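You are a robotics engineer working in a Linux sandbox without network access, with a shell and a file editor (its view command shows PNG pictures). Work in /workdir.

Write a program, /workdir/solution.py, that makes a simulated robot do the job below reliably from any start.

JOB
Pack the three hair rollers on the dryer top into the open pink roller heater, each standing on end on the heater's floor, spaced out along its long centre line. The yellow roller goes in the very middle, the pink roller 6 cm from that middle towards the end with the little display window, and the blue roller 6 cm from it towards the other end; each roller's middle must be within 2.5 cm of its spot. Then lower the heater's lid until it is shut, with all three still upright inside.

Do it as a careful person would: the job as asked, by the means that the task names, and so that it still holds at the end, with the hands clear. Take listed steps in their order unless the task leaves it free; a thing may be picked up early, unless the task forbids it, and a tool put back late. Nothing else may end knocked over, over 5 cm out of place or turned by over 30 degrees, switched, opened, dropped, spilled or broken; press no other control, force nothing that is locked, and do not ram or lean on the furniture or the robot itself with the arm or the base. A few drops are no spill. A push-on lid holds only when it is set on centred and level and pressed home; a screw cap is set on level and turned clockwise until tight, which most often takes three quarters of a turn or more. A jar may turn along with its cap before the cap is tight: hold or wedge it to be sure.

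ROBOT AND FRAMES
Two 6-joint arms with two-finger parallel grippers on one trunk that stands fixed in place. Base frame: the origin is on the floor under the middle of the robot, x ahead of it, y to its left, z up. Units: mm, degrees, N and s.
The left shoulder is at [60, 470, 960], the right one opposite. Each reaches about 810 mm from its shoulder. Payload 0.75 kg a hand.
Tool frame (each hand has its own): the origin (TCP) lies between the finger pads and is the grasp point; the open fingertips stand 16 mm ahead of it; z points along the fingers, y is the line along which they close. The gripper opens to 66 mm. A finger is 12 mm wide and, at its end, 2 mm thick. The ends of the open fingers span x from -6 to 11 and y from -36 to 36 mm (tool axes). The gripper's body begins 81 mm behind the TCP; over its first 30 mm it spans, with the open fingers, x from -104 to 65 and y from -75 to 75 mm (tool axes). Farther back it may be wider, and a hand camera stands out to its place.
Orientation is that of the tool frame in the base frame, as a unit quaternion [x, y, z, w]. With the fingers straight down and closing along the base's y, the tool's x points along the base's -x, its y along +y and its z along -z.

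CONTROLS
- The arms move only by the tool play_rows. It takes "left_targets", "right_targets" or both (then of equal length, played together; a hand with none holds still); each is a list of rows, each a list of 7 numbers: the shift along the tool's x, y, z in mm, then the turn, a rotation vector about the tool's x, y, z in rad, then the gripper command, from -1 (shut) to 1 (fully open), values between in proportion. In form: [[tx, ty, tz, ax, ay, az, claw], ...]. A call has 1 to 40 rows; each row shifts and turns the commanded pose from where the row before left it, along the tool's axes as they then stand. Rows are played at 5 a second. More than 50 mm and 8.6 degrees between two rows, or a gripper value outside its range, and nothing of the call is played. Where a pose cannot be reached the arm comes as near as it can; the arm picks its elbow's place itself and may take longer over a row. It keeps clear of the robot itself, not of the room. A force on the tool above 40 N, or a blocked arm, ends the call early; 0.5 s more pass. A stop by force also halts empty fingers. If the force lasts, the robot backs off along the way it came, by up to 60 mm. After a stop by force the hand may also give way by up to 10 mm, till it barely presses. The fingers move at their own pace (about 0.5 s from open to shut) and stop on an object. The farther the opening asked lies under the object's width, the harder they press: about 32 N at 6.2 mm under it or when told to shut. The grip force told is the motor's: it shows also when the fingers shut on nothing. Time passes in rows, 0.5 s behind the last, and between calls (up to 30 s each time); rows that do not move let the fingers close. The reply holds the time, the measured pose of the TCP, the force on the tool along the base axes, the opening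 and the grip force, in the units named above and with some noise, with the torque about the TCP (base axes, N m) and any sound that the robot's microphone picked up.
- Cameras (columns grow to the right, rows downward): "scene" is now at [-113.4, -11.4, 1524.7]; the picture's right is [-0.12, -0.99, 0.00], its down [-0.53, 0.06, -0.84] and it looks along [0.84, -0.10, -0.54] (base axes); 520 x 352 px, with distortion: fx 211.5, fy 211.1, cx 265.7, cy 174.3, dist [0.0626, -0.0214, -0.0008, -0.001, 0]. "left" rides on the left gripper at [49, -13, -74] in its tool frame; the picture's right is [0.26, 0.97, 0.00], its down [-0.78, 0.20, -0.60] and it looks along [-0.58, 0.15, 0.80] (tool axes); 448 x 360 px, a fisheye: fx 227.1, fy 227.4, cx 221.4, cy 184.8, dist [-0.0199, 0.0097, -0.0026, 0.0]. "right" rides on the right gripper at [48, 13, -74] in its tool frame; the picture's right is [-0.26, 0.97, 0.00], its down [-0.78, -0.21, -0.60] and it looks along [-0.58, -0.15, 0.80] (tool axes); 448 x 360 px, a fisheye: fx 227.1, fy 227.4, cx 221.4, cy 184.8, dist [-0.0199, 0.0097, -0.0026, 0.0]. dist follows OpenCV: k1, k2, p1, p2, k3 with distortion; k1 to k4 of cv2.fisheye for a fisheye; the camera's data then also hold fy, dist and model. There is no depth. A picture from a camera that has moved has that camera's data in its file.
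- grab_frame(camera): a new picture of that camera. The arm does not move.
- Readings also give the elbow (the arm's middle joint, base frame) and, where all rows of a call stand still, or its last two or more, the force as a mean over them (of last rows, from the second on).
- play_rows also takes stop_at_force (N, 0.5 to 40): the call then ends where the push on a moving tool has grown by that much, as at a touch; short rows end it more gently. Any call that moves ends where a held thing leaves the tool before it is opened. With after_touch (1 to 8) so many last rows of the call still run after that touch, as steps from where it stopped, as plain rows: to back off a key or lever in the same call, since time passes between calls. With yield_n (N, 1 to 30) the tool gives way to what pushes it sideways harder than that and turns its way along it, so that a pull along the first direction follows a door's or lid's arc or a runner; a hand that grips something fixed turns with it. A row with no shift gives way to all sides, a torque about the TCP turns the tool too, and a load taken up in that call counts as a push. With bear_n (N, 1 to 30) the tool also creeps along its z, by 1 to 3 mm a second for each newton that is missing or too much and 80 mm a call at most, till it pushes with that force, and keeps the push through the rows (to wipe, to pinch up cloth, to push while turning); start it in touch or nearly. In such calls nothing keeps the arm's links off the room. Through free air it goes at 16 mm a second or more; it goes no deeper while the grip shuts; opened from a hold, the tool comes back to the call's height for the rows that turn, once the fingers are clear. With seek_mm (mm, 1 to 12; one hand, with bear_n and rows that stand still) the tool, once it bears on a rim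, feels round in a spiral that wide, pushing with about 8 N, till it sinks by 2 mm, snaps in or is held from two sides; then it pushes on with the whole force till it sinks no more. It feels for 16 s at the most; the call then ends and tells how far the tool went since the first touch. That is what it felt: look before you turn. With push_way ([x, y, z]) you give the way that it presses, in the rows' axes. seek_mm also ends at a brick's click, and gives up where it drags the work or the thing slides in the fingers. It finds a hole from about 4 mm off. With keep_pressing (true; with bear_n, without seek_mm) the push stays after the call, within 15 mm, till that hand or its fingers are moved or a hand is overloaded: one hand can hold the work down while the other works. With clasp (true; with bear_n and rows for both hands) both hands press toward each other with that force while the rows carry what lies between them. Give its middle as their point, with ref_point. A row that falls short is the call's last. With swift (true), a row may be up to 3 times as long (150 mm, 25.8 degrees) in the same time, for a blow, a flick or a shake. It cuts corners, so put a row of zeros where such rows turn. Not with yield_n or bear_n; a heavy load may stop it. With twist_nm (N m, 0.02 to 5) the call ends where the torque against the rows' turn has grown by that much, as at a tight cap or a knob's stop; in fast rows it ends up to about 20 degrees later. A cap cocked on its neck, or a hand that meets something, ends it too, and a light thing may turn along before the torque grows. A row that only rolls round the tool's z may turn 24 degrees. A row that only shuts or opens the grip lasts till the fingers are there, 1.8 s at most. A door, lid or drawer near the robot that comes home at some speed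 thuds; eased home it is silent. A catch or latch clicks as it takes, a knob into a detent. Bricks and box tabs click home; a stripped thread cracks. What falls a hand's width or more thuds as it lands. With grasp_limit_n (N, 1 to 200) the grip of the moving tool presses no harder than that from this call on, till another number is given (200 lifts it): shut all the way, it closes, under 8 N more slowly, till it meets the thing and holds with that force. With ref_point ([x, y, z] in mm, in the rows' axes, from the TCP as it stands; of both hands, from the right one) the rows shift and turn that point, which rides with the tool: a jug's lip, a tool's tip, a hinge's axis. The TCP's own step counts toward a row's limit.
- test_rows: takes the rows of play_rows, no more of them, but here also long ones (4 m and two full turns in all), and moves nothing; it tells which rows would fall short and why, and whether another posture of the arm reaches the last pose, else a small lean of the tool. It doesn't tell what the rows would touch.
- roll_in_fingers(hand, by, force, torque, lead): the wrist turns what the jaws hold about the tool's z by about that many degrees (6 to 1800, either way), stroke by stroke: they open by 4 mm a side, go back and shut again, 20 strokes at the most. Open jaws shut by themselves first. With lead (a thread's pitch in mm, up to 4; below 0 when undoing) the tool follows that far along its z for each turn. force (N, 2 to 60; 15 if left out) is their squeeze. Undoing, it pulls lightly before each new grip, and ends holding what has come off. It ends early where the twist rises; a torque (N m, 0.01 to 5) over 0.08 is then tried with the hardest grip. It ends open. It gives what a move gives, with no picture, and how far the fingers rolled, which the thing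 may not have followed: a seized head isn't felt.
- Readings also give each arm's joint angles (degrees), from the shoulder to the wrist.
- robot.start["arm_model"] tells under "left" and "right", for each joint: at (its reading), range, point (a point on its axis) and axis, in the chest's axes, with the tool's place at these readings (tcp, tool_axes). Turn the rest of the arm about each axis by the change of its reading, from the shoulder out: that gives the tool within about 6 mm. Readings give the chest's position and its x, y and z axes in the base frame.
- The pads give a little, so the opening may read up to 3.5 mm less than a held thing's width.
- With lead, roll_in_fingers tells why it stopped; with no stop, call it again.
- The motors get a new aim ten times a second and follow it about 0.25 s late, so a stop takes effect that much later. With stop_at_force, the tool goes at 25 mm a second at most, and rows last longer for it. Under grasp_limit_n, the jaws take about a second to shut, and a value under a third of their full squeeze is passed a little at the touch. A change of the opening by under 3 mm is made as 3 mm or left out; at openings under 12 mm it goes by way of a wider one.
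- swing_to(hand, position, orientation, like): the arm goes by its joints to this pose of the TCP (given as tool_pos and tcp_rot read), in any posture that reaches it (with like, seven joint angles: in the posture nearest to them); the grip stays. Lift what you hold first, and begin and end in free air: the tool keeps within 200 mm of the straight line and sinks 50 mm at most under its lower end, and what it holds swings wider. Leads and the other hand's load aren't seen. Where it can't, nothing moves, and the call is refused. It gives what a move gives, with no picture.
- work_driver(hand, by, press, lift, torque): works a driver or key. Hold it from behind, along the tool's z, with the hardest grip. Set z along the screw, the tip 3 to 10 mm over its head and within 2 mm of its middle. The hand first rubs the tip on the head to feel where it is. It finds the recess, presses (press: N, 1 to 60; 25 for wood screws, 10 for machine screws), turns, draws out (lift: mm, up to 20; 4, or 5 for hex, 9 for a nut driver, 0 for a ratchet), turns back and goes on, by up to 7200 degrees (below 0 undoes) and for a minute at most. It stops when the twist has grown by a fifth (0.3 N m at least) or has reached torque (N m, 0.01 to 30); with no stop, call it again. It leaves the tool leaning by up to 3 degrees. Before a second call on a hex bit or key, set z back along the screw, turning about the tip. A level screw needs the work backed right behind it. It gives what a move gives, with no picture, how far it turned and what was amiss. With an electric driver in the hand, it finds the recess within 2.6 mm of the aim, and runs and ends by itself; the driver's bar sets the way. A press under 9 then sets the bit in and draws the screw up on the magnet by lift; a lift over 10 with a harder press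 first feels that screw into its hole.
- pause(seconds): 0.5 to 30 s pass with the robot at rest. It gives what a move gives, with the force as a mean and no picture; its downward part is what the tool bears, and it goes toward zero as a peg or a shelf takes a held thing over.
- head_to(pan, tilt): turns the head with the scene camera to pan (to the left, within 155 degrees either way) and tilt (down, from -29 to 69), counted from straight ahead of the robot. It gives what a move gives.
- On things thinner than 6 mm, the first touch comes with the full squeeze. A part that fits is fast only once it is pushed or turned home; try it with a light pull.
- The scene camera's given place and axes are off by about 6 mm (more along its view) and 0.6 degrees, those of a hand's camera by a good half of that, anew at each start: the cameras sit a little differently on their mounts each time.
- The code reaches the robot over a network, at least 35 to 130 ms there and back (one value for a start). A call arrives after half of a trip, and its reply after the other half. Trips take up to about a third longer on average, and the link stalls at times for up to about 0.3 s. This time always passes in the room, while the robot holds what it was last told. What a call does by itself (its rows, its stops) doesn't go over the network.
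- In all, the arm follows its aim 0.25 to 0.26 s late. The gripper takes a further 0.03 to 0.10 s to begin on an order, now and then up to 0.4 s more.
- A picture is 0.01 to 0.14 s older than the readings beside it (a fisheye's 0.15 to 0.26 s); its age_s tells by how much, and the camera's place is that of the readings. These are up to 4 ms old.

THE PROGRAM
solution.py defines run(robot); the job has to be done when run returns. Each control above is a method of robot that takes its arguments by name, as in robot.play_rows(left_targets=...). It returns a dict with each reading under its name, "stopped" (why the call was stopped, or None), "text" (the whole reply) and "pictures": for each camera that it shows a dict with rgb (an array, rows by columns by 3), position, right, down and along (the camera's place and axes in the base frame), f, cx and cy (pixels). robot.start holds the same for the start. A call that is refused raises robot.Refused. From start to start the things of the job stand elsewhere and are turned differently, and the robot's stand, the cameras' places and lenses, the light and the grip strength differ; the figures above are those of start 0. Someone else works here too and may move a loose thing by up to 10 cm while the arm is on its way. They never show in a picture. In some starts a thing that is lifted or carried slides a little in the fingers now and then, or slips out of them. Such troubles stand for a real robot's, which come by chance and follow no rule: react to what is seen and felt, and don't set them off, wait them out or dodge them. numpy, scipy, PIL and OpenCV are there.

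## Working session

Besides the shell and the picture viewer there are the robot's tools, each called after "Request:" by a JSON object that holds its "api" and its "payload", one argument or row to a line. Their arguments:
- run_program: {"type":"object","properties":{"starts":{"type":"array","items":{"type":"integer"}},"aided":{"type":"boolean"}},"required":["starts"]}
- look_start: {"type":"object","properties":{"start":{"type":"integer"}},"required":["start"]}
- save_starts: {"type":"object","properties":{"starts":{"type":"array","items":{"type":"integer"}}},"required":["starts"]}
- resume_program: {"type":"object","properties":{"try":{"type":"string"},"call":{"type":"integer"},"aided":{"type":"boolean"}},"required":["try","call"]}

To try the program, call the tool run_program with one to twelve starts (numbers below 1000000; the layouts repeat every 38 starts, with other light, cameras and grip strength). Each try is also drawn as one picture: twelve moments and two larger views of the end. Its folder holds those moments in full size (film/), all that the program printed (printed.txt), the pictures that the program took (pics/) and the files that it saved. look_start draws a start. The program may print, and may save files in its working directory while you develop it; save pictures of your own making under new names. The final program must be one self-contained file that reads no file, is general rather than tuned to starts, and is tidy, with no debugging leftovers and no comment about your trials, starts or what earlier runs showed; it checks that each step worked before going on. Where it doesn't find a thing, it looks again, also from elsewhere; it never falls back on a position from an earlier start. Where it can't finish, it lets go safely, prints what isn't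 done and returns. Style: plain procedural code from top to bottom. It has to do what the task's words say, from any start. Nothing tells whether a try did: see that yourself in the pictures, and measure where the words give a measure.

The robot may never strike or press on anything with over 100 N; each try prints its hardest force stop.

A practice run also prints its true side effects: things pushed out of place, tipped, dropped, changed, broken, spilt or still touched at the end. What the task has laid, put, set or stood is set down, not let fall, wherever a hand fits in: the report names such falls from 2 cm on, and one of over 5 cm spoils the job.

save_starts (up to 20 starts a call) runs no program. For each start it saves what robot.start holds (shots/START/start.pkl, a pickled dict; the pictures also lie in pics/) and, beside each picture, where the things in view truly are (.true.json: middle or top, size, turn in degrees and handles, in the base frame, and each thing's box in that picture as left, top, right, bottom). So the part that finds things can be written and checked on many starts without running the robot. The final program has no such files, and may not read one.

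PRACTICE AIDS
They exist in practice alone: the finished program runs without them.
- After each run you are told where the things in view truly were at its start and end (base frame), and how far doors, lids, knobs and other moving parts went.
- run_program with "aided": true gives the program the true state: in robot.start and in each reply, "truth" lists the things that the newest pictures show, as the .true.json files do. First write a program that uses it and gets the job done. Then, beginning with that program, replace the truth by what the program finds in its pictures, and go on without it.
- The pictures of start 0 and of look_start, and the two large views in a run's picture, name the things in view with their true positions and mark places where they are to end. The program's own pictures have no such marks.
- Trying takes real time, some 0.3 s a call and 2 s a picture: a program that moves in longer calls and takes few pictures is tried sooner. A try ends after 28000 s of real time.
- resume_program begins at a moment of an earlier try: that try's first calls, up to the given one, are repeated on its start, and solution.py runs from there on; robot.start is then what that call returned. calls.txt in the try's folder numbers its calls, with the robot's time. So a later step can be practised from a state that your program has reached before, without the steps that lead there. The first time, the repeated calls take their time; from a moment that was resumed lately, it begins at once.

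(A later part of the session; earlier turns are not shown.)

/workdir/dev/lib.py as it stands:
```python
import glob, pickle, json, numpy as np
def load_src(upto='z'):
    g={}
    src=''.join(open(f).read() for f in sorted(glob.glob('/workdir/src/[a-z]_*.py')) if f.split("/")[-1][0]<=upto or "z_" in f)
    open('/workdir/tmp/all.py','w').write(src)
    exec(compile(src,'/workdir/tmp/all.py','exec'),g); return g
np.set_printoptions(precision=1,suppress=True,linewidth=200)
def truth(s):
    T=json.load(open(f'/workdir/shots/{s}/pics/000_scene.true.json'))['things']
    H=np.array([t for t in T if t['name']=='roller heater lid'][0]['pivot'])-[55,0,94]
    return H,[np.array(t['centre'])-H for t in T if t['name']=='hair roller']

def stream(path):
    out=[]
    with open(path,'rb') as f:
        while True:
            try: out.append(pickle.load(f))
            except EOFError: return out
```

```bash
cd /workdir && cat src/e_move.py src/f_plan.py
```

```text
# ---------------------------------------------------------------- moving

def joints_of(reply, hand):
    """An arm's joint readings, counted as forward() counts them."""
    waist, shoulder, _, elbow, roll, pitch, twist = reply[hand + "_joint angles"]
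    side = -1 if hand == "left" else 1
    return np.array([side * waist, shoulder + ELBOW_OFFSET, elbow - ELBOW_OFFSET, side * roll, pitch, side * twist])


def new_arm(start, hand, heater):
    q = joints_of(start, hand)
    tcp, tool, _ = forward(hand, q)
    return {"hand": hand, "q": q, "home": q, "way": np.zeros(6), "lead": LEAD, "lead doubt": np.diag(LEAD_DOUBT ** 2),
            "sent": (tcp + [-0.7, 0, 2.5], spin(Y, -0.45) @ tool), "learnt at": tcp,
            "gap": start[hand + "_finger_gap"], "claw": 1.0, "holds": None, "load": None,
            "camera": placed(view_of(start["pictures"][hand]), -tool.T @ tcp, tool.T),
            "mount": np.zeros(3), "mount known": False, "calibrated": False, "white": np.array([1.1, 1.0, 0.93]),
            "calibration": np.r_[np.zeros(9), heater], "doubt": np.diag(CALIBRATION_DOUBT ** 2), "looked from": q}


def lead_terms(hand, q, way):
    """Turns sags and frictions into each joint's lead. The shoulder's grow as the arm stretches."""
    tcp, tool, _ = forward(hand, q)
    stretch = (np.hypot(*(tcp - 100 * tool[:, 2] - SHOULDERS[hand])[:2]) / 550 - 1) * np.eye(6)[1]
    return np.c_[np.diag(1 + 1.3 * stretch), np.diag(way * (1 + 0.7 * stretch))]


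def learn_lead(arm, command, moved, distance):
    """Kalman update of the leads and of the commanded pose, from the joints that have just moved."""
    hand, tcp = arm["hand"], forward(arm["hand"], command)[0]
    carry = np.eye(18)
    carry[12:15, 15:] = np.radians(np.cross(np.eye(3), arm["learnt at"] - tcp))
    doubt = carry @ arm["lead doubt"] @ carry.T + np.diag(LEAD_DRIFT ** 2 * np.repeat([distance / 20, 1], [12, 6]))
    terms, to_joints = lead_terms(hand, arm["q"], arm["way"]), np.linalg.inv(jacobian(hand, command))
    noise = (to_joints * np.repeat([0.54, 0.115], 3) ** 2 @ to_joints.T + np.diag([0.065, 0.13, 0.1, 0.065, 0.065, 0.065]) ** 2)
    slopes, surprise = np.c_[terms, -to_joints][moved], (command - arm["q"] - terms @ arm["lead"])[moved]
    gain = doubt @ slopes.T @ np.linalg.inv(slopes @ doubt @ slopes.T + noise[moved][:, moved])
    change = gain @ surprise
    arm["lead"], arm["lead doubt"], arm["learnt at"] = arm["lead"] + change[:12], doubt - gain @ slopes @ doubt, tcp
    arm["sent"] = arm["sent"][0] + change[12:15], spin(change[15:], 1) @ arm["sent"][1]


def play(job, arm, rows, **options):
    """Plays rows with the claw as it is and takes in the readings. Returns why it stopped, or None."""
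    hand = arm["hand"]
    rows = [[float(v) for v in (*row, arm["claw"])] for row in rows]
    for first in range(0, len(rows), 40):
        reply = job["robot"].play_rows(**{hand + "_targets": rows[first:first + 40]}, **options)
        arm["q"], arm["gap"] = joints_of(reply, hand), reply[hand + "_finger_gap"]
        job["last"] = reply  #DBG
        "heard" in reply["text"] and note("HEARD", reply["text"].split("heard")[1][:60])  #DBG
        if reply["stopped"]:
            note("STOPPED", reply["stopped"], reply["text"])  #DBG
            arm["way"] = np.zeros(6)
            arm["sent"] = forward(hand, arm["q"] + lead_terms(hand, arm["q"], arm["way"]) @ arm["lead"])[:2]
            arm["lead doubt"] = arm["lead doubt"] + np.diag(np.repeat([0, 8, 1.5], [12, 3, 3]) ** 2)
            arm["learnt at"] = arm["sent"][0]
            return reply["stopped"]
    return None


def set_gap(job, arm, gap, **options):
    arm["claw"] = gap / 33.0 - 1
    play(job, arm, np.zeros((3, 6)), **options)
    note("  gap", gap, "->", arm["gap"], job["last"][arm["hand"] + "_grip_force"])  #DBG


def rows_to(arm, command):
    """Rows that take the commanded pose to that of a posture."""
    (tcp, tool), (next_tcp, next_tool, _) = arm["sent"], forward(arm["hand"], command)
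    arm["sent"], turn = (next_tcp, next_tool), rotation_vector(tool.T @ next_tool)
    parts = int(max(np.linalg.norm(next_tcp - tcp) / 45, np.degrees(np.linalg.norm(turn)) / 8)) + 1
    return [np.r_[(next_tcp - tcp) @ tool @ cv2.Rodrigues(turn * part / parts)[0], turn] / parts for part in range(parts)]


def move(job, arm, path, pace=25.0, touching=False):
    """Goes through a list of postures, `pace` mm a row. Returns whether it got through unstopped.

    A joint only follows once its command leads it by its friction, so that lead is added in
    whichever way the joint has to go.
    """
    hand, start, here = arm["hand"], arm["q"], arm["q"]
    rows, turned_at = [], start
    for goal in path:
        way = np.where(np.abs(goal - here) > 0.06, np.sign(goal - here), arm["way"])
        turned_at = np.where(way == arm["way"], turned_at, here)
        length = np.linalg.norm(forward(hand, goal)[0] - forward(hand, here)[0])
        steps = int(max(length, 5 * np.abs(goal - here).max()) / pace) + 1
        for q in np.linspace(here, goal, steps + 1)[int(np.all(way == arm["way"])):]:
            command = q + lead_terms(hand, q, way) @ arm["lead"]
            rows += rows_to(arm, command)
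        arm["way"], here = way, goal
    if play(job, arm, rows + [np.zeros(6)] * 2):
        return False
    note("  move", hand, len(rows), "t", job["last"]["time"], "at", true_pose(arm, arm["q"])[0], "err", true_pose(arm, arm["q"])[0] - true_pose(arm, here)[0], "dq", (arm["q"] - here).round(2).tolist(), "gap", arm["gap"], "F", job["last"][hand + "_contact_force"])  #DBG
    dump("moves", hand, arm["sent"], start, turned_at, arm["q"], here, command - here, arm["way"], touching, job["last"][hand + "_tool_pos"], job["last"][hand + "_tcp_rot"], job["last"][hand + "_contact_force"])  #DBG
    moved = arm["way"] * (arm["q"] - turned_at) > 0.12
    if moved.any() and not touching:
        learn_lead(arm, command, moved, np.abs(here - start).max())
    return True


def settle(job, arm, goal, tolerance=(1.8, 1.8, 3.0)):
    """Repeats small moves till the TCP has come to rest at the goal, within a tolerance for each axis."""
    wanted, wanted_tool, _ = true_pose(arm, goal)
    for _ in range(3):
        tcp, tool, _ = true_pose(arm, arm["q"])
        miss = np.r_[spin(Z, arm["calibration"][12]) @ (wanted - tcp), np.degrees(rotation_vector(wanted_tool @ tool.T))]
        if np.linalg.norm(miss[:3] / tolerance) < 1:
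            break
        slopes = jacobian(arm["hand"], arm["q"])
        step = np.linalg.solve(slopes.T @ slopes + 0.7 * np.eye(6), slopes.T @ miss)
        if not move(job, arm, [arm["q"] + step], pace=8):
            return False
    return True


def straight(arm, start, end, tool, give=0):
    """Postures along a straight line, without its start, or None if it is out of reach."""
    steps = int(np.linalg.norm(end - start) / 15) + 2
    path = [joints_for(arm, tcp, tool, give) for tcp in np.linspace(start, end, steps)[1:]]
    return None if any(q is None for q in path) else path


def is_clear(arm, route, things, enough):
    """Whether there is this much room all along a route."""
    return all(clearance(arm, q, arm["gap"], things, arm["load"]) >= enough for a, b in zip(route, route[1:])
               for q in np.linspace(a, b, int(np.abs((b - a) * [1, 1, 1, 0.4, 0.5, 0.3]).max() / 1.5) + 2)[1:])


def travel(job, arm, goal, margin=22):
    """Goes to a posture by the shortest of a family of raised and drawn-back routes that is clear."""
    start, things = arm["q"], obstacles(job)
    tightest = min(clearance(arm, q, arm["gap"], things, arm["load"]) for q in (start, goal))
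    routes = [[start, goal]]
    for rise, back, shares in product((0, 30, 60, 100, 160), (0, 40, 90, 160), ((0.5,), (0,), (1,), (0.2, 0.8), (0, 1))):
        route = [start]
        for share in shares:
            tcp, tool, _ = true_pose(arm, start + share * (goal - start))
            route.append(joints_for(arm, tcp + rise * Z - back * unit(tool[:, 2] * [1, 1, 0] + 0.2 * X), tool, 20))
        if all(q is not None for q in route):
            routes.append(route + [goal])
    routes.sort(key=lambda route: np.linalg.norm(np.diff([forward(arm["hand"], q)[0] for q in route], axis=0), axis=1).sum())
    for enough, route in product((min(margin, tightest - 2), min(margin / 3, tightest - 4)), routes):
        if is_clear(arm, route, things, enough):
            note("  travel", len(route) - 2, "vias, enough %.0f" % enough)  #DBG
            return move(job, arm, route[1:])
    note("  NO ROUTE", tightest)  #DBG
    return False


# ---------------------------------------------------------------- choosing grasps and places

def load_at(lean):
    """Centre and upward axis, in the tool's axes, of a roller taken at this lean."""
    axis = aim(0, lean).T @ Z
    return GRIP_POINT - axis * (ROLLER_LENGTH / 2 - GRIP_DEPTHS[lean]), axis


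def strain(path):
    """A penalty for postures near the ends of the joints' ranges."""
    spare = np.minimum(np.array(path) - JOINT_LOW, JOINT_HIGH - np.array(path)).min(0)
    return 0.25 * np.maximum([0, 4, 12, 10, 12, 10] - spare, 0).sum() + 0.01 * abs(path[0][3])


def grasps(job, colour, roller, choices, step=3):
    """For each (hand, lean), the best way to take a roller: (score, tool axes, gap)."""
    (centre, axis), things, best = roller, obstacles(job, colour), {}
    for (hand, lean), end, heading in product(choices, (1,) if axis is Z else (1, -1), range(-180, 180, step)):
        arm, tool = job["arms"][hand], swing(Z, end * axis) @ aim(heading, lean)
        tcp = centre - tool @ load_at(lean)[0]
        path = [joints_for(arm, tcp, tool) if tool[2, 2] < -0.2 else None]
        if path[0] is not None:
            path += [joints_for(arm, tcp - back * tool[:, 2], tool, back // 10) for back in (35, 80)]
        if any(q is None for q in path):
            continue
        for gap, room in ((PICK_GAP, 16.0), (NARROW_GAP, 5.0)):
            cost, least = strain(path[:1]) + 12 * abs(tool[2, 1]), best.get((hand, lean), (-np.inf,))[0]
            for q in path:
                if room > 1 and room - cost > least:
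                    room = min(room, clearance(arm, q, gap, things))
            if room > 1 and room - cost > least:
                best[hand, lean] = room - cost, tool, gap
    return best


def standing_pose(load, place, heading, tilt):
    """TCP and tool axes that stand the load on a place, with the tool leaning `tilt` too much."""
    centre, axis = load
    tool = aim(0, np.degrees(np.arctan2(-axis[0], -axis[2])))
    tool = spin(Z, heading) @ spin(Y, -tilt) @ swing(tool @ axis, Z) @ tool
    lowest = (roller_rims(centre, axis) @ tool[2]).min()
    return np.r_[place[:2] - (tool @ centre)[:2], place[2] - lowest], tool


def hover_height(place):
    return TUB[1][2] - TUB_FLOOR + 15 if in_tub(place) else 45


def over(arm, tcp, tool, height):
    """The posture at a height on the way down to a pose; higher up it lies a little nearer."""
    back = unit(tool[:, 2] * [1, 1, 0]) * 0.25 * max(height - 25, 0)
    return joints_for(arm, tcp + height * Z - back, tool, int(max(height - 10, 0) / 6))


def rate_setting(arm, load, setting, things, least):
    """The room on the way down to a place and out again, less the strain; -inf if under `least`."""
    tcp, tool = standing_pose(load, *setting)
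    room, cost = AMPLE_ROOM, None
    for height in (0, 20, 45, 70, hover_height(setting[0])):
        q = over(arm, tcp, tool, height)
        if q is None:
            return -np.inf
        cost = strain([q]) if cost is None else cost
        if room - cost > least:
            held = (2 * ROLLER_RADIUS, things, load) if height else (RELEASE_GAP, things)
            room = min(room, clearance(arm, q, *held))
        if room < 1.5 or room - cost <= least:
            return -np.inf
    return room - cost


def best_setting(job, arm, colour, load, places, tilts=(0,)):
    """The best score and (place, heading, tilt) for standing a load on one of the (place, cost) pairs."""
    things, best = obstacles(job, colour), (-np.inf, None)
    for tilt, (place, cost), heading in product(tilts, places, sorted(range(-90, 91, 10), key=abs)):
        cost += 0.08 * tilt ** 2
        if AMPLE_ROOM - cost > best[0]:
            score = rate_setting(arm, load, (place, heading, tilt), things, best[0] + cost) - cost
            if score > best[0]:
                best = score, (place, heading, tilt)
    return best


def tub_places(colour):
    """Places near a roller's spot, each with a cost for how far off it lies."""
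    spot = SPOTS[colour]
    inward = -np.sign(spot[1]) * np.array([0, 4, 8, 11]) if spot[1] else (0, -4, 4)
    places = [(np.r_[spot + [x, y], TUB_FLOOR], 0.02 * (x * x + y * y)) for x, y in product((0, 5, 10), inward)]
    return sorted(places, key=lambda place: place[1])


def tub_scores(job, colour):
    """The (hand, lean) pairs that can stand the roller on its spot well enough, with their scores."""
    scores = {(hand, lean): best_setting(job, arm, colour, load_at(lean), tub_places(colour))[0]
              for (hand, arm), lean in product(job["arms"].items(), TUB_LEANS)}
    enough = min(max(scores.values()) - 1.5, 2.5)
    return {key: score for key, score in scores.items() if score > enough}


def staging_places(job, colour, fits, near):
    """Free places beside the heater from which a roller can be taken again and put in, with costs."""
    things, places = obstacles(job, colour), []
    for x, y in product((-140, -85, -30, 25), (-225, -170, 170, 225)):
        centre = np.array([x, y, ROLLER_LENGTH / 2])
        if obstacle_distance(centre[None] + 30 * Z, things)[0] > 50:
            options = grasps(job, colour, (centre, Z), fits, 20)
            score = max((min(grasp[0], 10) + fits[key] for key, grasp in options.items()), default=0)
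            places.append((np.array([x, y, 0.0]), 20 - score + 0.015 * np.linalg.norm(centre - near)))
    return sorted(places, key=lambda place: place[1])


def choose_grasp(job, colour):
    """(hand, lean, tool axes, gap): one that fits into the tub, else one for a regrasp."""
    roller, fits = job["rollers"][colour], tub_scores(job, colour)
    options = grasps(job, colour, roller, fits)
    scores = {key: 0.5 * grasp[0] + fits[key] for key, grasp in options.items() if grasp[0] > 4}
    if fits and not scores:
        options = grasps(job, colour, roller, product(SHOULDERS, GRIP_DEPTHS))
        places = staging_places(job, colour, fits, roller[0]) if options else []
        for (hand, lean), grasp in options.items():
            score, setting = best_setting(job, job["arms"][hand], colour, load_at(lean), places)
            if setting is not None:
                scores[hand, lean] = grasp[0] + 0.3 * score + fits.get((hand, lean), -4)
    note("plan", colour, "fits", *["%s%d:%.0f" % (k[0][0], k[1], v) for k, v in fits.items()], "grasps", *["%s%d:%.0f" % (k[0][0], k[1], v[0]) for k, v in options.items()])  #DBG
    if not scores:
        return None
    key = max(scores, key=scores.get)
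    return (*key, *options[key][1:])


def choose_setting(job, arm, aside=False):
    """(place, heading, tilt) for the held roller: its spot if that can be done, else beside the heater."""
    colour, tilts = arm["holds"], (0, 3, -3, 6, -6)
    score, setting = best_setting(job, arm, colour, arm["load"], tub_places(colour), tilts)
    if aside or score < 0:
        fits = tub_scores(job, colour)
        if aside or score < max(fits.values(), default=np.inf) - 4:
            places = staging_places(job, colour, fits, true_pose(arm, arm["q"])[0])
            score, setting = best_setting(job, arm, colour, arm["load"], places, tilts + (10, -10))
    note("setting %.1f" % score, setting)  #DBG
    return setting


def astride_lid(arm, angle, flip, slant, inset):
    """The posture with the fingertips either side of the lid, `inset` in from its side edge."""
    side, axes = np.sign(SHOULDERS[arm["hand"]][1]), lid_axes(angle)
    along, across = axes @ [-np.sin(np.radians(slant)), -side * np.cos(np.radians(slant)), 0], flip * axes[:, 2]
    tool = np.c_[np.cross(across, along), across, along]
    edge = HINGE + axes @ [LID_HOLD, side * LID_PLATE[1][1], 0.5]
    return joints_for(arm, edge + inset * along - tool @ FINGERTIP, tool)


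def choose_lowering(job, arms):
    """The arm and the postures that lead the lid down: coming in, along its arc, and drawing out."""
    best, things = (np.inf, None), obstacles(dict(job, lid=0))
    angles = np.linspace(job["lid"], 9, 13)
    for arm, flip, first, last in product(arms, (1, -1), (0, 15, 30), (0, 15, 30)):
        coming = [astride_lid(arm, angles[0], flip, first, inset) for inset in (-45, -15, 0, LID_INSET)]
        arc = [astride_lid(arm, angle, flip, slant, LID_INSET) for angle, slant in zip(angles, np.linspace(first, last, 13))]
        leaving = [astride_lid(arm, angle, flip, last, inset) for angle, inset in ((7.5, 7), (6.5, 0), (7, -12), (12, -45))]
        path = coming + arc + leaving
        if all(q is not None for q in path) and np.abs(np.diff(path, axis=0)).max() < 25:
            room = min(clearance(arm, q, LID_GAP, things) for q in coming + arc[:-2] + leaving[-1:])
            cost = strain(path) + 0.02 * (first + last) + np.abs(arm["q"] - path[0]).max() / 100 - 0.3 * min(room, 12)
            note("  lowering", arm["hand"], flip, first, last, "room %.0f cost %.1f" % (room, cost), path[3], path[-4], level=2)  #DBG
            if room > 4 and cost < best[0]:
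                best = cost, (arm, coming, arc, leaving)
    return best[1]


def choose_pressing(job):
    """The arm and the postures that bring shut fingertips down on the lid's front and past its shut height."""
    best, things = (np.inf, None), obstacles(dict(job, lid=0))
    for arm, heading, lean in product(job["arms"].values(), range(-60, 61, 20), (30, 45)):
        tool = aim(heading, lean)
        spot = np.array([-38, np.sign(SHOULDERS[arm["hand"]][1]) * 25, HINGE[2] + LID_PLATE[1][2]])
        tcp = np.r_[spot[:2] - (tool @ FINGERTIP)[:2], spot[2] - (finger_points(0) @ tool[2]).min()]
        path = [joints_for(arm, tcp + height * Z, tool) for height in (55, 30, 12, 0, -6)]
        if all(q is not None for q in path) and clearance(arm, path[2], 0, things) > 8:
            cost = strain(path) + 0.02 * lean + np.abs(arm["q"] - path[0]).max() / 40
            if cost < best[0]:
                best = cost, (arm, path)
    return best[1]
```

```bash
cd /workdir && cat src/g_steps.py src/y_run.py src/z_debug.py; cat dev/brief.sh dev/t13.py dev/build.py
```

```text
# ---------------------------------------------------------------- the steps of the job

def is_packed(job, colour):
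    centre, axis = job["rollers"].get(colour, (None, None))
    return axis is Z and in_tub(centre) and np.linalg.norm(centre[:2] - SPOTS[colour]) < 21


def forget(job, colour):
    """Drops a roller's place, keeping it only as a hint of where to look first."""
    if colour in job["rollers"]:
        job["hints"][colour] = job["rollers"].pop(colour)[0]


def is_parked(arm):
    return np.abs(arm["q"] - arm["home"]).max() < 4


def park(job, but=None):
    """Takes the arms back to where they began, so that the dryer top is free for the other one."""
    return all([is_parked(arm) or travel(job, arm, arm["home"], 40) for arm in job["arms"].values() if arm is not but])


def find_heater(job):
    """Looks for the heater with the head camera, if need be with the arms away and the head turned."""
    if survey(job) or (park(job) and survey(job)):
        return True
    for pan, tilt in ((0, 35), (-25, 35), (25, 35)):
        job["robot"].head_to(pan=pan, tilt=tilt)
        if survey(job):
            return True
    return False


def look_at(job, arm, point, heading, distance=250, **options):
    """Looks at a point with a hand camera, if the arm can get there with room to spare."""
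    tool = aim(heading, 28)
    tcp = point - distance * aim(heading, 40)[:, 2] - tool @ arm["camera"]["at"]
    goal = joints_for(arm, tcp, tool, 15)
    if goal is None or clearance(arm, goal, arm["gap"], obstacles(job)) < 25:
        return []
    return look(job, arm, **options) if park(job, arm) and travel(job, arm, goal, 40) else []


def look_at_heater(job, arm, times, **options):
    """Looks at the heater from this arm's side and from the front. Returns whether it was seen."""
    side, sightings = np.sign(SHOULDERS[arm["hand"]][1]), 0
    for heading, distance in ((45, 300), (15, 230), (35, 260), (60, 260), (15, 320)):
        if sightings < times and not job["lost"]:
            sightings += "heater" in look_at(job, arm, np.array([-30, side * 20, 50]), -side * heading, distance, **options)
    return sightings > 0


def calibrate(job, arm):
    """Before an arm's first work, finds how it stands to the heater."""
    if not arm["calibrated"]:
        arm["calibrated"] = look_at_heater(job, arm, 2)
    return arm["calibrated"]


def search(job, colour):
    """Looks for a roller with the head, then with the hands all round the heater and into it."""
    hint = job["hints"].get(colour, np.array([140, -60, 30]))
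    if not in_tub(hint):
        survey(job)
    views = [(arm, np.array([x, np.sign(SHOULDERS[hand][1]) * y, 40]), -np.sign(SHOULDERS[hand][1]) * heading)
             for hand, arm in job["arms"].items()
             for x, y, heading in ((10, 30, 15), (10, -30, 15), (10, 0, 60), (130, 70, 75), (110, 130, 45), (0, 200, 15),
                                   (-130, 0, 30), (-120, 170, 10), (200, 180, 40), (50, 320, 0))]
    while views and colour not in job["rollers"] and not job["lost"]:
        costs = [np.linalg.norm(point - hint) + 80 * is_parked(arm) for arm, point, _ in views]
        arm, point, heading = views.pop(int(np.argmin(costs)))
        if arm["gap"] < PICK_GAP - 3:
            set_gap(job, arm, 66)
        if calibrate(job, arm) and colour not in job["rollers"]:
            look_at(job, arm, point, heading, 220)
    if colour not in job["rollers"] and park(job):
        survey(job)
    return colour in job["rollers"]


def back_out(job, arm, distance):
    """Draws the hand back along its fingers."""
    tcp, tool, _ = true_pose(arm, arm["q"])
    path = straight(arm, tcp, tcp - distance * tool[:, 2], tool, 15)
    return path is not None and move(job, arm, path, pace=10)


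def still_holds(job, arm):
    """Whether the roller is still between the fingers. If it has gone, it is left to come to rest."""
    if arm["holds"] is not None and arm["gap"] < 18:
        print("The", arm["holds"], "roller slipped out of the fingers.")
        job["hints"][arm["holds"]] = true_pose(arm, arm["q"])[0] * [1, 1, 0]
        arm["holds"] = arm["load"] = None
        job["robot"].pause(seconds=3)
    return arm["holds"] is not None


def pick(job, colour, hand, lean, tool, gap):
    """Takes a roller and lifts it, looking at it twice on the way in. Returns whether it is held."""
    arm, planned, (held_at, up) = job["arms"][hand], job["rollers"][colour], load_at(lean)
    note("PICK", colour, hand, lean, tool[:, 2].round(2), gap, planned[0])  #DBG

    def stand_off(back):
        centre, axis = job["rollers"][colour]
        turned = swing(tool @ up, axis * np.sign(axis @ tool @ up)) @ tool
        return joints_for(arm, centre - turned @ (held_at + back * Z), turned, 3 + back // 10)

    set_gap(job, arm, gap)
    if not (park(job, arm) and travel(job, arm, stand_off(80))):
        return False
    for stages in ((70, 50, 32), (22, 10, 0)):
        job["vague"][colour] = np.inf
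        if colour not in look(job, arm):
            forget(job, colour)
            return False
        path = [stand_off(back) for back in stages]
        if shift_of(planned, job["rollers"][colour]) > (12 if gap == PICK_GAP else 5) or any(q is None for q in path):
            return False
        if not (move(job, arm, path, pace=9) and settle(job, arm, path[-1])):
            back_out(job, arm, 60)
            return False
    tcp, reached, _ = true_pose(arm, arm["q"])
    centre, axis = job["rollers"][colour]
    forget(job, colour)
    set_gap(job, arm, 0, grasp_limit_n=GRIP_FORCE)
    if not 20 < arm["gap"] < 2 * ROLLER_RADIUS + 3:
        set_gap(job, arm, gap)
        back_out(job, arm, 80)
        look(job, arm)
        return False
    arm["holds"] = colour
    arm["load"] = (centre - tcp) @ reached * [1, 0, 1], unit(axis @ reached * [1, 0, 1] * np.sign(axis @ reached @ up))
    note("  expected load", *arm["load"], "nominal", held_at)  #DBG
    path = [over(arm, tcp, reached, height) for height in np.linspace(0, hover_height(centre), 5)[1:]]
    move(job, arm, [q for q in path if q is not None] or [arm["q"]], pace=12)
    if still_holds(job, arm):
        look(job, arm)
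    return arm["holds"] is not None


def set_down(job, arm, place, heading, tilt):
    """Stands the held roller on a place. Returns False if it has to start anew or has lost it."""
    colour, planned, hover = arm["holds"], arm["load"], hover_height(place)

    def postures(*heights):
        pose = standing_pose(arm["load"], place, heading, tilt)
        path = [over(arm, *pose, height) for height in heights]
        return [] if any(q is None for q in path) else path

    if not travel(job, arm, postures(hover)[0]):
        return False
    for heights in (np.linspace(hover, 22, 6), (22, 14, 7)):
        if not still_holds(job, arm):
            return False
        look(job, arm)
        if job["lost"] or np.linalg.norm(np.cross(planned[1], arm["load"][1])) > 0.05 or not postures(*heights):
            return False
        if heights[0] == hover and not settle(job, arm, postures(hover)[0], (3, 3, 8)):
            return False
        if not (move(job, arm, postures(*heights)[1:], pace=9) and settle(job, arm, postures(*heights)[-1], (1.8, 1.8, 5))):
            return False
    for _ in range(3):
        if not (still_holds(job, arm) and postures(0, -2)):
            return False
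        move(job, arm, postures(-2), pace=3, touching=True)
        if true_pose(arm, arm["q"])[0][2] < true_pose(arm, postures(0)[0])[0][2] + 1.5:
            break
    let_go(job, arm)
    job["hints"][colour] = place
    return colour in look(job, arm)


def let_go(job, arm):
    set_gap(job, arm, RELEASE_GAP)
    arm["holds"] = arm["load"] = None
    back_out(job, arm, 100)


def carry(job, arm, aside=False):
    """Sets down what the hand holds, on its spot if it can. Returns whether the hand is empty."""
    for attempt in range(6):
        if still_holds(job, arm) and (not job["lost"] or find_heater(job)):
            setting = choose_setting(job, arm, aside or attempt > 3)
            if setting is not None:
                set_down(job, arm, *setting)
    return not still_holds(job, arm)


def bring(job, colour):
    """Takes one roller to its spot, or to a place for a regrasp. Returns False if it finds no way."""
    if colour not in job["rollers"]:
        return search(job, colour) or job["lost"]
    grasp = choose_grasp(job, colour)
    if grasp is None:
        return False
    arm = job["arms"][grasp[0]]
    if not arm["calibrated"]:
        return calibrate(job, arm) or job["lost"]
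    return not pick(job, colour, *grasp) or carry(job, arm)


def confirm_packing(job):
    """Looks afresh at each roller in the tub. Returns whether all three stand on their spots."""
    for colour in SPOTS:
        forget(job, colour)
    look_at_heater(job, min(job["arms"].values(), key=is_parked), 1)
    return all((colour in job["rollers"] or search(job, colour)) and is_packed(job, colour) for colour in SPOTS)


def pack_rollers(job):
    """Packs the outer rollers first, as that leaves the fingers most room. Returns whether all are in."""
    stuck = []
    for _ in range(40):
        if job["lost"] and not find_heater(job):
            return False
        waiting = [colour for colour in SPOTS if not is_packed(job, colour)]
        if not waiting and confirm_packing(job):
            return True
        if waiting:
            colour = min(waiting, key=lambda colour: (stuck.count(colour), colour in job["rollers"]))
            if stuck.count(colour) > 1 or any(arm["holds"] for arm in job["arms"].values()):
                return False
            if not bring(job, colour):
                stuck.append(colour)
                forget(job, colour)
    return False


def look_at_lid(job):
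    """Measures the lid's angle from the side. Returns whether that worked."""
    arm = min(job["arms"].values(), key=is_parked)
    set_gap(job, arm, 50)
    goals = [astride_lid(arm, 14, flip, slant, -45) for flip, slant in product((1, -1), (0, 15, 30))]
    goals = [q for q in goals if q is not None and clearance(arm, q, arm["gap"], obstacles(job)) > 15]
    if goals and travel(job, arm, min(goals, key=lambda q: np.abs(q - arm["q"]).sum())):
        if "heater" in look(job, arm, lid_moved=True):
            return True
    return look_at_heater(job, arm, 1, lid_moved=True)


def lower_lid(job):
    """Leads the lid down between the fingers till little more than a fingertip's thickness is left."""
    plan = choose_lowering(job, job["arms"].values())
    if plan is None or not calibrate(job, plan[0]):
        return
    arm = plan[0]
    set_gap(job, arm, 36)
    if not (park(job, arm) and travel(job, arm, plan[1][0])):
        return
    look(job, arm)
    plan = choose_lowering(job, [arm])
    if plan is None or job["lost"]:
        return
    _, coming, arc, leaving = plan
    if move(job, arm, coming, pace=9) and settle(job, arm, coming[-1]):
        set_gap(job, arm, LID_GAP)
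        if move(job, arm, arc[1:], pace=12) and settle(job, arm, arc[-1], (3, 3, 2)) and move(job, arm, leaving, pace=5):
            job["lid"] = 10
            return
    back_out(job, arm, 60)


def press_lid(job):
    """Eases the lid's front home with shut fingertips. Returns whether they got to its shut height."""
    plan = choose_pressing(job)
    if plan is None or not calibrate(job, plan[0]):
        return False
    arm, path = plan
    set_gap(job, arm, 0)
    if not (park(job, arm) and travel(job, arm, path[0]) and move(job, arm, path[1:3], pace=6)):
        return False
    move(job, arm, path[3:], pace=0.8, touching=True)
    short = true_pose(arm, arm["q"])[0][2] - true_pose(arm, path[3])[0][2]
    note("  pressed, short by %.1f" % short)  #DBG
    move(job, arm, path[2::-1], pace=10)
    return short < 4


def shut_lid(job):
    """Lowers the lid, presses it home and looks at it after each. Returns whether it is shut."""
    for _ in range(6):
        if job["lost"] and not find_heater(job):
            return False
        home = press_lid(job) if job["lid"] < 20 else lower_lid(job)
        if look_at_lid(job) and home and job["lid"] <= 3:
            return True
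    return False


def finish(job):
    """Sets down anything that is still held and takes the hands away."""
    for arm in job["arms"].values():
        if not carry(job, arm, aside=True):
            tcp, tool, _ = true_pose(arm, arm["q"])
            points, things = tcp + np.r_[hand_points(30), roller_rims(*arm["load"])] @ tool.T, obstacles(job)
            drop = next(drop for drop in range(0, 900, 2) if obstacle_distance(points - drop * Z, things).min() < 0)
            move(job, arm, straight(arm, tcp, tcp - drop * Z, tool, 15) or [arm["q"]], pace=8, touching=True)
            let_go(job, arm)
    park(job)


def run(robot):
    job = {"robot": robot, "arms": {}, "rollers": {}, "vague": {}, "hints": {}, "lid": LID_OPEN,
           "room": (np.zeros(3), np.eye(3)), "lost": True}
    packed = shut = False
    try:
        if find_heater(job):
            job["arms"] = {hand: new_arm(robot.start, hand, job["heater"]) for hand in SHOULDERS}
            packed = pack_rollers(job)
            shut = packed and shut_lid(job)
    except robot.Refused as refusal:
        print("The robot refused a call:", refusal)
    try:
        finish(job)
    except robot.Refused as refusal:
        print("The hands could not be taken away:", refusal)
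    if job["lost"]:
        print("The heater could not be found.")
    for colour in SPOTS:
        if not (packed or is_packed(job, colour)):
            print("Not done: the", colour, "roller was not seen standing on its spot.")
    print("Done: the rollers are packed and the lid is shut." if shut else "Not done: the lid is not shut.")


DEBUG = {"level": 1, "n": 0, "file": "log.txt"}
np.set_printoptions(precision=1, suppress=True, linewidth=220)


def note(*words, level=1):
    if level <= DEBUG["level"]:
        if DEBUG["file"]:
            with open(DEBUG["file"], "a") as f:
                print(*words, file=f)
        else:
            print(*words)


def draw(job, arm, image, camera, view, usable):
    im = cv2.resize((255 * np.clip(image / 255, 0, 1) ** 0.8).astype(np.uint8), None, fx=2, fy=2, interpolation=cv2.INTER_CUBIC)
    def dots(v, pts, col):
        if len(pts):
            for u in project(v, pts):
                if np.abs(u).max() < 2000:
                    cv2.circle(im, tuple(((u + .5) * 2).astype(int).tolist()), 1, col, -1)
    dots(view, outline_pixels(view, heater_outline(view, job["lid"]), usable.astype(np.float32))[0], (0, 160, 0))
    dots(camera, finger_outline(camera, arm["gap"])[0], (0, 255, 255))
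    for c, r in job["rollers"].items():
        dots(view, roller_rims(*r, 24), (255, 0, 0))
    if arm["load"] is not None:
        dots(camera, roller_rims(*arm["load"], 24), (0, 0, 255))
    DEBUG["n"] += 1
    note("  (dbg %d)" % DEBUG["n"])
    cv2.imwrite(DEBUG.get("dir", "") + "dbg_%02d.jpg" % DEBUG["n"], im[..., ::-1])


def dump(name, *things):
    import pickle
    if DEBUG["file"]:
        with open(name + ".pkl", "ab") as f:
            pickle.dump(things, f)
#!/bin/bash
# compact story of a run
awk '/^  move/{if(match($0,/err \[[^]]*\]/)) e=substr($0,RSTART+4,RLENGTH-4); t=$5; next}
/^  look/{l=($3=="JOLT")?"J"$4:$3; next}
/^  saw/{s=s" "substr($2,1,1); if($0~/LYING/)s=s"!L"; next}
/^  load/{ld=" ld"$(NF-2); next}
/LOAD CH/{ld=ld"*"; next}
/\(dbg/{gsub(/\)/,"",$2); printf "{%s %s%s%s} ",$2,l,s,ld; s="";ld=""; next}
/^  (travel|mount|expected|lid scan)/{next}
/^  gap/{if($2==0||$2==39){printf "<g%s:%s e%s> ",$2,$4,e}; next}
{printf "\n%s t%s: ",substr($0,1,110),t; s=""}' runs/$1/log.txt | sed 's/  */ /g; s/\[ /[/g; s/array//g'; echo
# replay recorded looks: loads and rollers
import sys,time; sys.path.insert(0,'dev')
from lib import *; g=load_src('e'); globals().update(g)
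DEBUG.update(file=None,dir='tmp/',level=int(sys.argv[1]))
run=sys.argv[2]; only=[int(a) for a in sys.argv[3:]]
class Fake:
    def grab_frame(s,camera): return {'pictures':{camera:s.p}}
rb=Fake(); load=None
job={'robot':rb,'arms':{},'rollers':{},'vague':{},'lid':100.,'room':(np.zeros(3),np.eye(3)),'lost':False}
for n,arm,rollers,camera,lid in stream(f'runs/{run}/looks.pkl'):
    if only and n not in only: continue
    rb.p=camera['lens']; job['arms']={arm['hand']:arm}; job['lid']=lid
    if arm['holds'] is None: load=None
    else:
        job['rollers'].pop(arm['holds'],None)
        if load is not None: arm['load']=load
    DEBUG['n']=n-1; print('--',n,arm['holds'])
    look(job,arm); load=arm['load']
import glob,sys
final='final' in sys.argv
fs=sorted(glob.glob('/workdir/src/[a-z]_*.py'))
src=''.join(open(f).read() for f in fs if not(final and 'z_' in f))
if final: src=''.join(l for l in src.splitlines(True) if '#DBG' not in l)
open('/workdir/solution.py','w').write(src); compile(src,'solution.py','exec'); print(len(src.splitlines()),'lines')
```

```bash
cd /workdir && export OMP_NUM_THREADS=1 && for r in 011_start14 011_start1 008_start14 008_start7; do echo == $r; grep -n -E "load|LOAD" runs/$r/log.txt | cut -c1-150; done
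```

```text
== 011_start14
33:  expected load [13.9  0.  23.7] [-0.5 -0.  -0.9] nominal [14.   0.  23.9]
36:  load z 76 moved [ 0.2 -0.7  1.2] tilt 1.1 miss 0.51 share 0.62
42:  load z 133 moved [-0.2 -0.3  1.4] tilt 1.0 miss 1.09 share 0.62
46:  load z 65 moved [-1.5 -1.   2.1] tilt 0.1 miss 0.44 share 0.16
86:  expected load [12.5 -0.  25.6] [-0.4  0.  -0.9] nominal [12.2  0.  24.8]
89:  load z 72 moved [-0.9 -0.4  2. ] tilt 2.0 miss 0.80 share 0.59
95:  load z 134 moved [-1.2  0.   2.6] tilt 0.9 miss 4.92 share 0.62
96:  load z 134 moved [-14.1   4.5   9.5] tilt 19.8 miss 1.60 share 0.56
103:  load z 66 moved [-4.4  1.3  4. ] tilt 1.3 miss 1.22 share 0.16
104:  LOAD CHANGED
131:  expected load [15.8  0.  22.2] [-0.6  0.  -0.8] nominal [17.3  0.  21.6]
134:  load z 77 moved [-1.4 -1.8  0.2] tilt 1.1 miss 0.57 share 0.56
140:  load z 132 moved [-2.2  0.6  0.7] tilt 1.3 miss 1.47 share 0.56
145:  load z 72 moved [-6.4  0.7  0.6] tilt 1.3 miss 2.15 share 0.09
146:  LOAD CHANGED
== 011_start1
47:  expected load [13.4 -0.  23.3] [-0.5 -0.  -0.9] nominal [14.   0.  23.9]
50:  load z 73 moved [-2.2 -3.   0.7] tilt 1.9 miss 1.57 share 0.62
56:  load z 129 moved [-3.6 -0.6 -0.1] tilt 0.7 miss 0.86 share 0.59
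60:  load z 70 moved [-5.2 -0.4  0.9] tilt 0.9 miss 1.45 share 0.12
61:  LOAD CHANGED
86:  expected load [13.7  0.  26.2] [-0.4 -0.  -0.9] nominal [12.2  0.  24.8]
89:  load z 72 moved [-2.8 -0.8  4. ] tilt 1.9 miss 1.62 share 0.59
90:  LOAD CHANGED
96:  load z 134 moved [-1.1  0.3  0.8] tilt 2.6 miss 1.55 share 0.59
101:  load z 69 moved [-2.9  0.8  1.1] tilt 1.1 miss 0.96 share 0.12
== 008_start14
61:  expected load [15.8 -1.1 24.6] [-0.5  0.  -0.9]
63:  load [16.5 -0.5 22.7] [-0.5 -0.  -0.9] lean 27.6 miss 0.73 share 1.00
68:  load [16.3 -0.6 23. ] [-0.5 -0.  -0.9] lean 28.2 miss 0.49 share 1.00
75:  load [16.5 -0.2 22.8] [-0.5 -0.  -0.9] lean 29.9 miss 3.11 share 1.00
82:  load [16.5 -0.1 22.9] [-0.5 -0.  -0.9] lean 29.5 miss 1.44 share 1.00
90:  load [14.4 -0.9 25. ] [-0.5  0.1 -0.8] lean 32.2 miss 2.90 share 1.00
97:  load [16.2 -0.2 23.4] [-0.5 -0.  -0.9] lean 29.5 miss 1.35 share 1.00
107:  load [13.5 -0.3 26.4] [-0.6  0.1 -0.8] lean 35.0 miss 2.55 share 1.00
114:  load [16.5 -0.2 23. ] [-0.5 -0.  -0.9] lean 29.5 miss 1.50 share 1.00
121:  load [15.3 -1.1 24.1] [-0.5  0.  -0.9] lean 28.7 miss 2.37 share 1.00
128:  load [13.1 -1.5 26.2] [-0.5  0.1 -0.9] lean 27.6 miss 4.62 share 1.00
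133:  load [11.8 -2.5 24.6] [-0.2  0.1 -1. ] lean 10.0 miss 3.16 share 1.00
171:  expected load [12.9  0.3 25.7] [-0.4 -0.  -0.9]
173:  load [12.8  0.3 23.6] [-0.4  0.  -0.9] lean 22.5 miss 0.30 share 1.00
178:  load [12.8  0.4 23.6] [-0.4  0.  -0.9] lean 23.0 miss 0.31 share 1.00
185:  load [14.8  1.2 19.5] [-0.3  0.  -0.9] lean 18.6 miss 1.24 share 1.00
192:  load [15.4  1.7 17.6] [-0.3  0.1 -0.9] lean 17.6 miss 1.89 share 1.00
201:  load [12.9  0.6 22.2] [-0.3  0.  -0.9] lean 20.4 miss 1.77 share 1.00
210:  load [ 7.   1.1 23.1] [ 0.  0. -1.] lean -1.9 miss 2.88 share 1.00
215:  load [ 3.9  0.4 22.9] [ 0.2  0.1 -1. ] lean -9.9 miss 2.80 share 1.00
252:  expected load [18.1  0.2 24.1] [-0.6 -0.  -0.8]
254:  load [17.4  0.2 23. ] [-0.6 -0.  -0.8] lean 34.0 miss 0.53 share 1.00
259:  load [18.9  1.5 19.9] [-0.5  0.  -0.9] lean 29.9 miss 1.19 share 1.00
266:  load [17.3  0.6 23.4] [-0.6 -0.  -0.8] lean 35.3 miss 0.72 share 1.00
273:  load [18.3  1.1 21.2] [-0.5  0.  -0.8] lean 31.3 miss 1.01 share 1.00
280:  load [17.1  0.5 23.7] [-0.6 -0.  -0.8] lean 36.0 miss 0.66 share 1.00
289:  load [17.4  0.2 23.5] [-0.6 -0.  -0.8] lean 34.6 miss 0.61 share 1.00
295:  load [16.5  0.  24.4] [-0.6 -0.  -0.8] lean 36.3 miss 1.64 share 1.00
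300:  load [10.7  0.8 24.4] [-0.  0. -1.] lean 0.7 miss 3.26 share 1.00
== 008_start7
53:  expected load [12.2 -0.3 26. ] [-0.4  0.  -0.9]
55:  load [10.6  0.2 24.4] [-0.4  0.  -0.9] lean 23.6 miss 0.31 share 1.00
60:  load [10.7  0.2 24.2] [-0.4  0.  -0.9] lean 23.2 miss 0.34 share 1.00
67:  load [12.1  1.9 23. ] [-0.5 -0.1 -0.8] lean 31.1 miss 2.46 share 1.00
74:  load [11.1  0.6 24. ] [-0.4 -0.  -0.9] lean 25.8 miss 2.61 share 1.00
81:  load [11.1  1.8 24. ] [-0.5 -0.1 -0.9] lean 29.7 miss 2.27 share 1.00
89:  load [11.7 -0.4 22.7] [-0.4  0.  -0.9] lean 23.8 miss 0.87 share 1.00
96:  load [10.7  0.9 24.3] [-0.5 -0.  -0.9] lean 27.0 miss 0.77 share 1.00
106:  load [ 9.7 -0.7 25. ] [-0.4  0.  -0.9] lean 22.9 miss 2.46 share 1.00
113:  load [ 9.  -1.7 23.8] [-0.3  0.1 -0.9] lean 19.7 miss 4.25 share 1.00
118:  load [ 9.  -3.3 23. ] [-0.2  0.1 -1. ] lean 11.7 miss 4.21 share 1.00
164:  expected load [17.1  0.  21.6] [-0.6  0.  -0.8]
166:  load [15.4  0.  19. ] [-0.6 -0.  -0.8] lean 40.1 miss 0.37 share 1.00
171:  load [15.4  0.  18.9] [-0.7 -0.  -0.8] lean 40.2 miss 0.47 share 1.00
178:  load [16.   0.  19.2] [-0.6 -0.  -0.8] lean 39.4 miss 0.36 share 1.00
187:  load [16.  -0.  19.3] [-0.6 -0.  -0.8] lean 40.1 miss 0.26 share 1.00
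193:  load [16.2 -0.  19.3] [-0.6 -0.  -0.8] lean 40.1 miss 0.24 share 1.00
198:  load [16.  -0.  19.4] [-0.6 -0.  -0.8] lean 40.1 miss 0.28 share 1.00
228:  expected load [18.5  0.8 22.8] [-0.6 -0.  -0.8]
230:  load [18.1  0.  22.2] [-0.6 -0.  -0.8] lean 40.0 miss 0.45 share 1.00
235:  load [18.3 -0.1 21.9] [-0.6 -0.  -0.8] lean 39.8 miss 0.43 share 1.00
242:  load [18.9  0.  22.1] [-0.6  0.  -0.8] lean 38.1 miss 0.49 share 1.00
254:  load [15.9  0.1 26. ] [-0.7 -0.  -0.7] lean 42.0 miss 2.51 share 1.00
261:  load [18.6 -0.1 22.3] [-0.6  0.  -0.8] lean 38.7 miss 0.46 share 1.00
273:  load [17.3  0.3 23.8] [-0.6 -0.  -0.8] lean 36.6 miss 3.74 share 1.00
280:  load [18.2 -0.1 22.7] [-0.6 -0.  -0.8] lean 39.9 miss 0.32 share 1.00
291:  load [16.3 -0.3 24.2] [-0.7 -0.  -0.7] lean 42.7 miss 2.89 share 1.00
298:  load [18.5 -0.1 22.5] [-0.6  0.  -0.8] lean 39.5 miss 0.36 share 1.00
309:  load [17.8 -0.1 22.7] [-0.7 -0.  -0.8] lean 40.2 miss 1.23 share 1.00
318:  load [ 4.5 -0.5 31.6] [-0.  0. -1.] lean 1.7 miss 4.64 share 1.00
323:  load [-13.2  -1.6  44. ] [ 0.3 -0.  -0.9] lean -19.5 miss 3.42 share 1.00
360:  expected load [20.8 -0.3 18.4] [-0.8 -0.  -0.6]
362:  load [16.5 -0.9 19. ] [-0.9 -0.1 -0.5] lean 62.2 miss 0.91 share 1.00
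367:  load [16.5 -1.7 19.9] [-0.9 -0.1 -0.4] lean 64.5 miss 1.44 share 1.00
374:  load [16.  -2.2 21.9] [-0.9 -0.1 -0.4] lean 67.6 miss 2.13 share 1.00
385:  load [16.  -2.3 22.4] [-0.9 -0.1 -0.4] lean 68.7 miss 2.78 share 1.00
392:  load [16.  -2.3 22.4] [-0.9 -0.1 -0.4] lean 69.0 miss 2.71 share 1.00
399:  load [16.3 -2.3 22.9] [-0.9 -0.1 -0.4] lean 68.0 miss 3.39 share 1.00
406:  load [16.  -2.5 22.6] [-0.9 -0.1 -0.3] lean 69.7 miss 2.51 share 1.00
413:  load [16.1 -2.3 22.7] [-0.9 -0.1 -0.3] lean 69.1 miss 2.74 share 1.00
```

```bash
cd /workdir && export OMP_NUM_THREADS=1 && cat dev/masks.py && python3 dev/masks.py 3 1 011_start14:8,9,14,15,20,21 011_start1:8,9,14
```

```text
# masks.py cols scale run:n,n ... : tint masks outlined
import sys; sys.path.insert(0,'/workdir/dev')
from lib import *; from mont import mont; g=load_src('e'); globals().update(g)
cols,scale=int(sys.argv[1]),float(sys.argv[2]); ims=[]
for a in sys.argv[3:]:
    run,ns=a.split(':'); L={l[0]:l for l in stream(f'runs/{run}/looks.pkl')}
    for n in ns.split(','):
        _,arm,rollers,camera,lid=L[int(n)]; image=camera['lens']['rgb']/arm['white']; M=tint_masks(image)
        im=cv2.resize((255*np.clip(image/255,0,1)**.7).astype(np.uint8),None,fx=2,fy=2,interpolation=cv2.INTER_CUBIC)
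        for c,col in (('pink',(0,255,0)),('blue',(255,255,0)),('yellow',(0,0,255))):
            cs,_=cv2.findContours(cv2.resize(M[c].astype(np.uint8),None,fx=2,fy=2,interpolation=0),cv2.RETR_LIST,cv2.CHAIN_APPROX_NONE); cv2.drawContours(im,cs,-1,col,1)
        im=im[0:440,130:770].copy(); cv2.putText(im,n,(8,30),0,1,(255,255,0),2); ims.append(im)
mont(ims,'/workdir/tmp/m.png',cols,scale)
```

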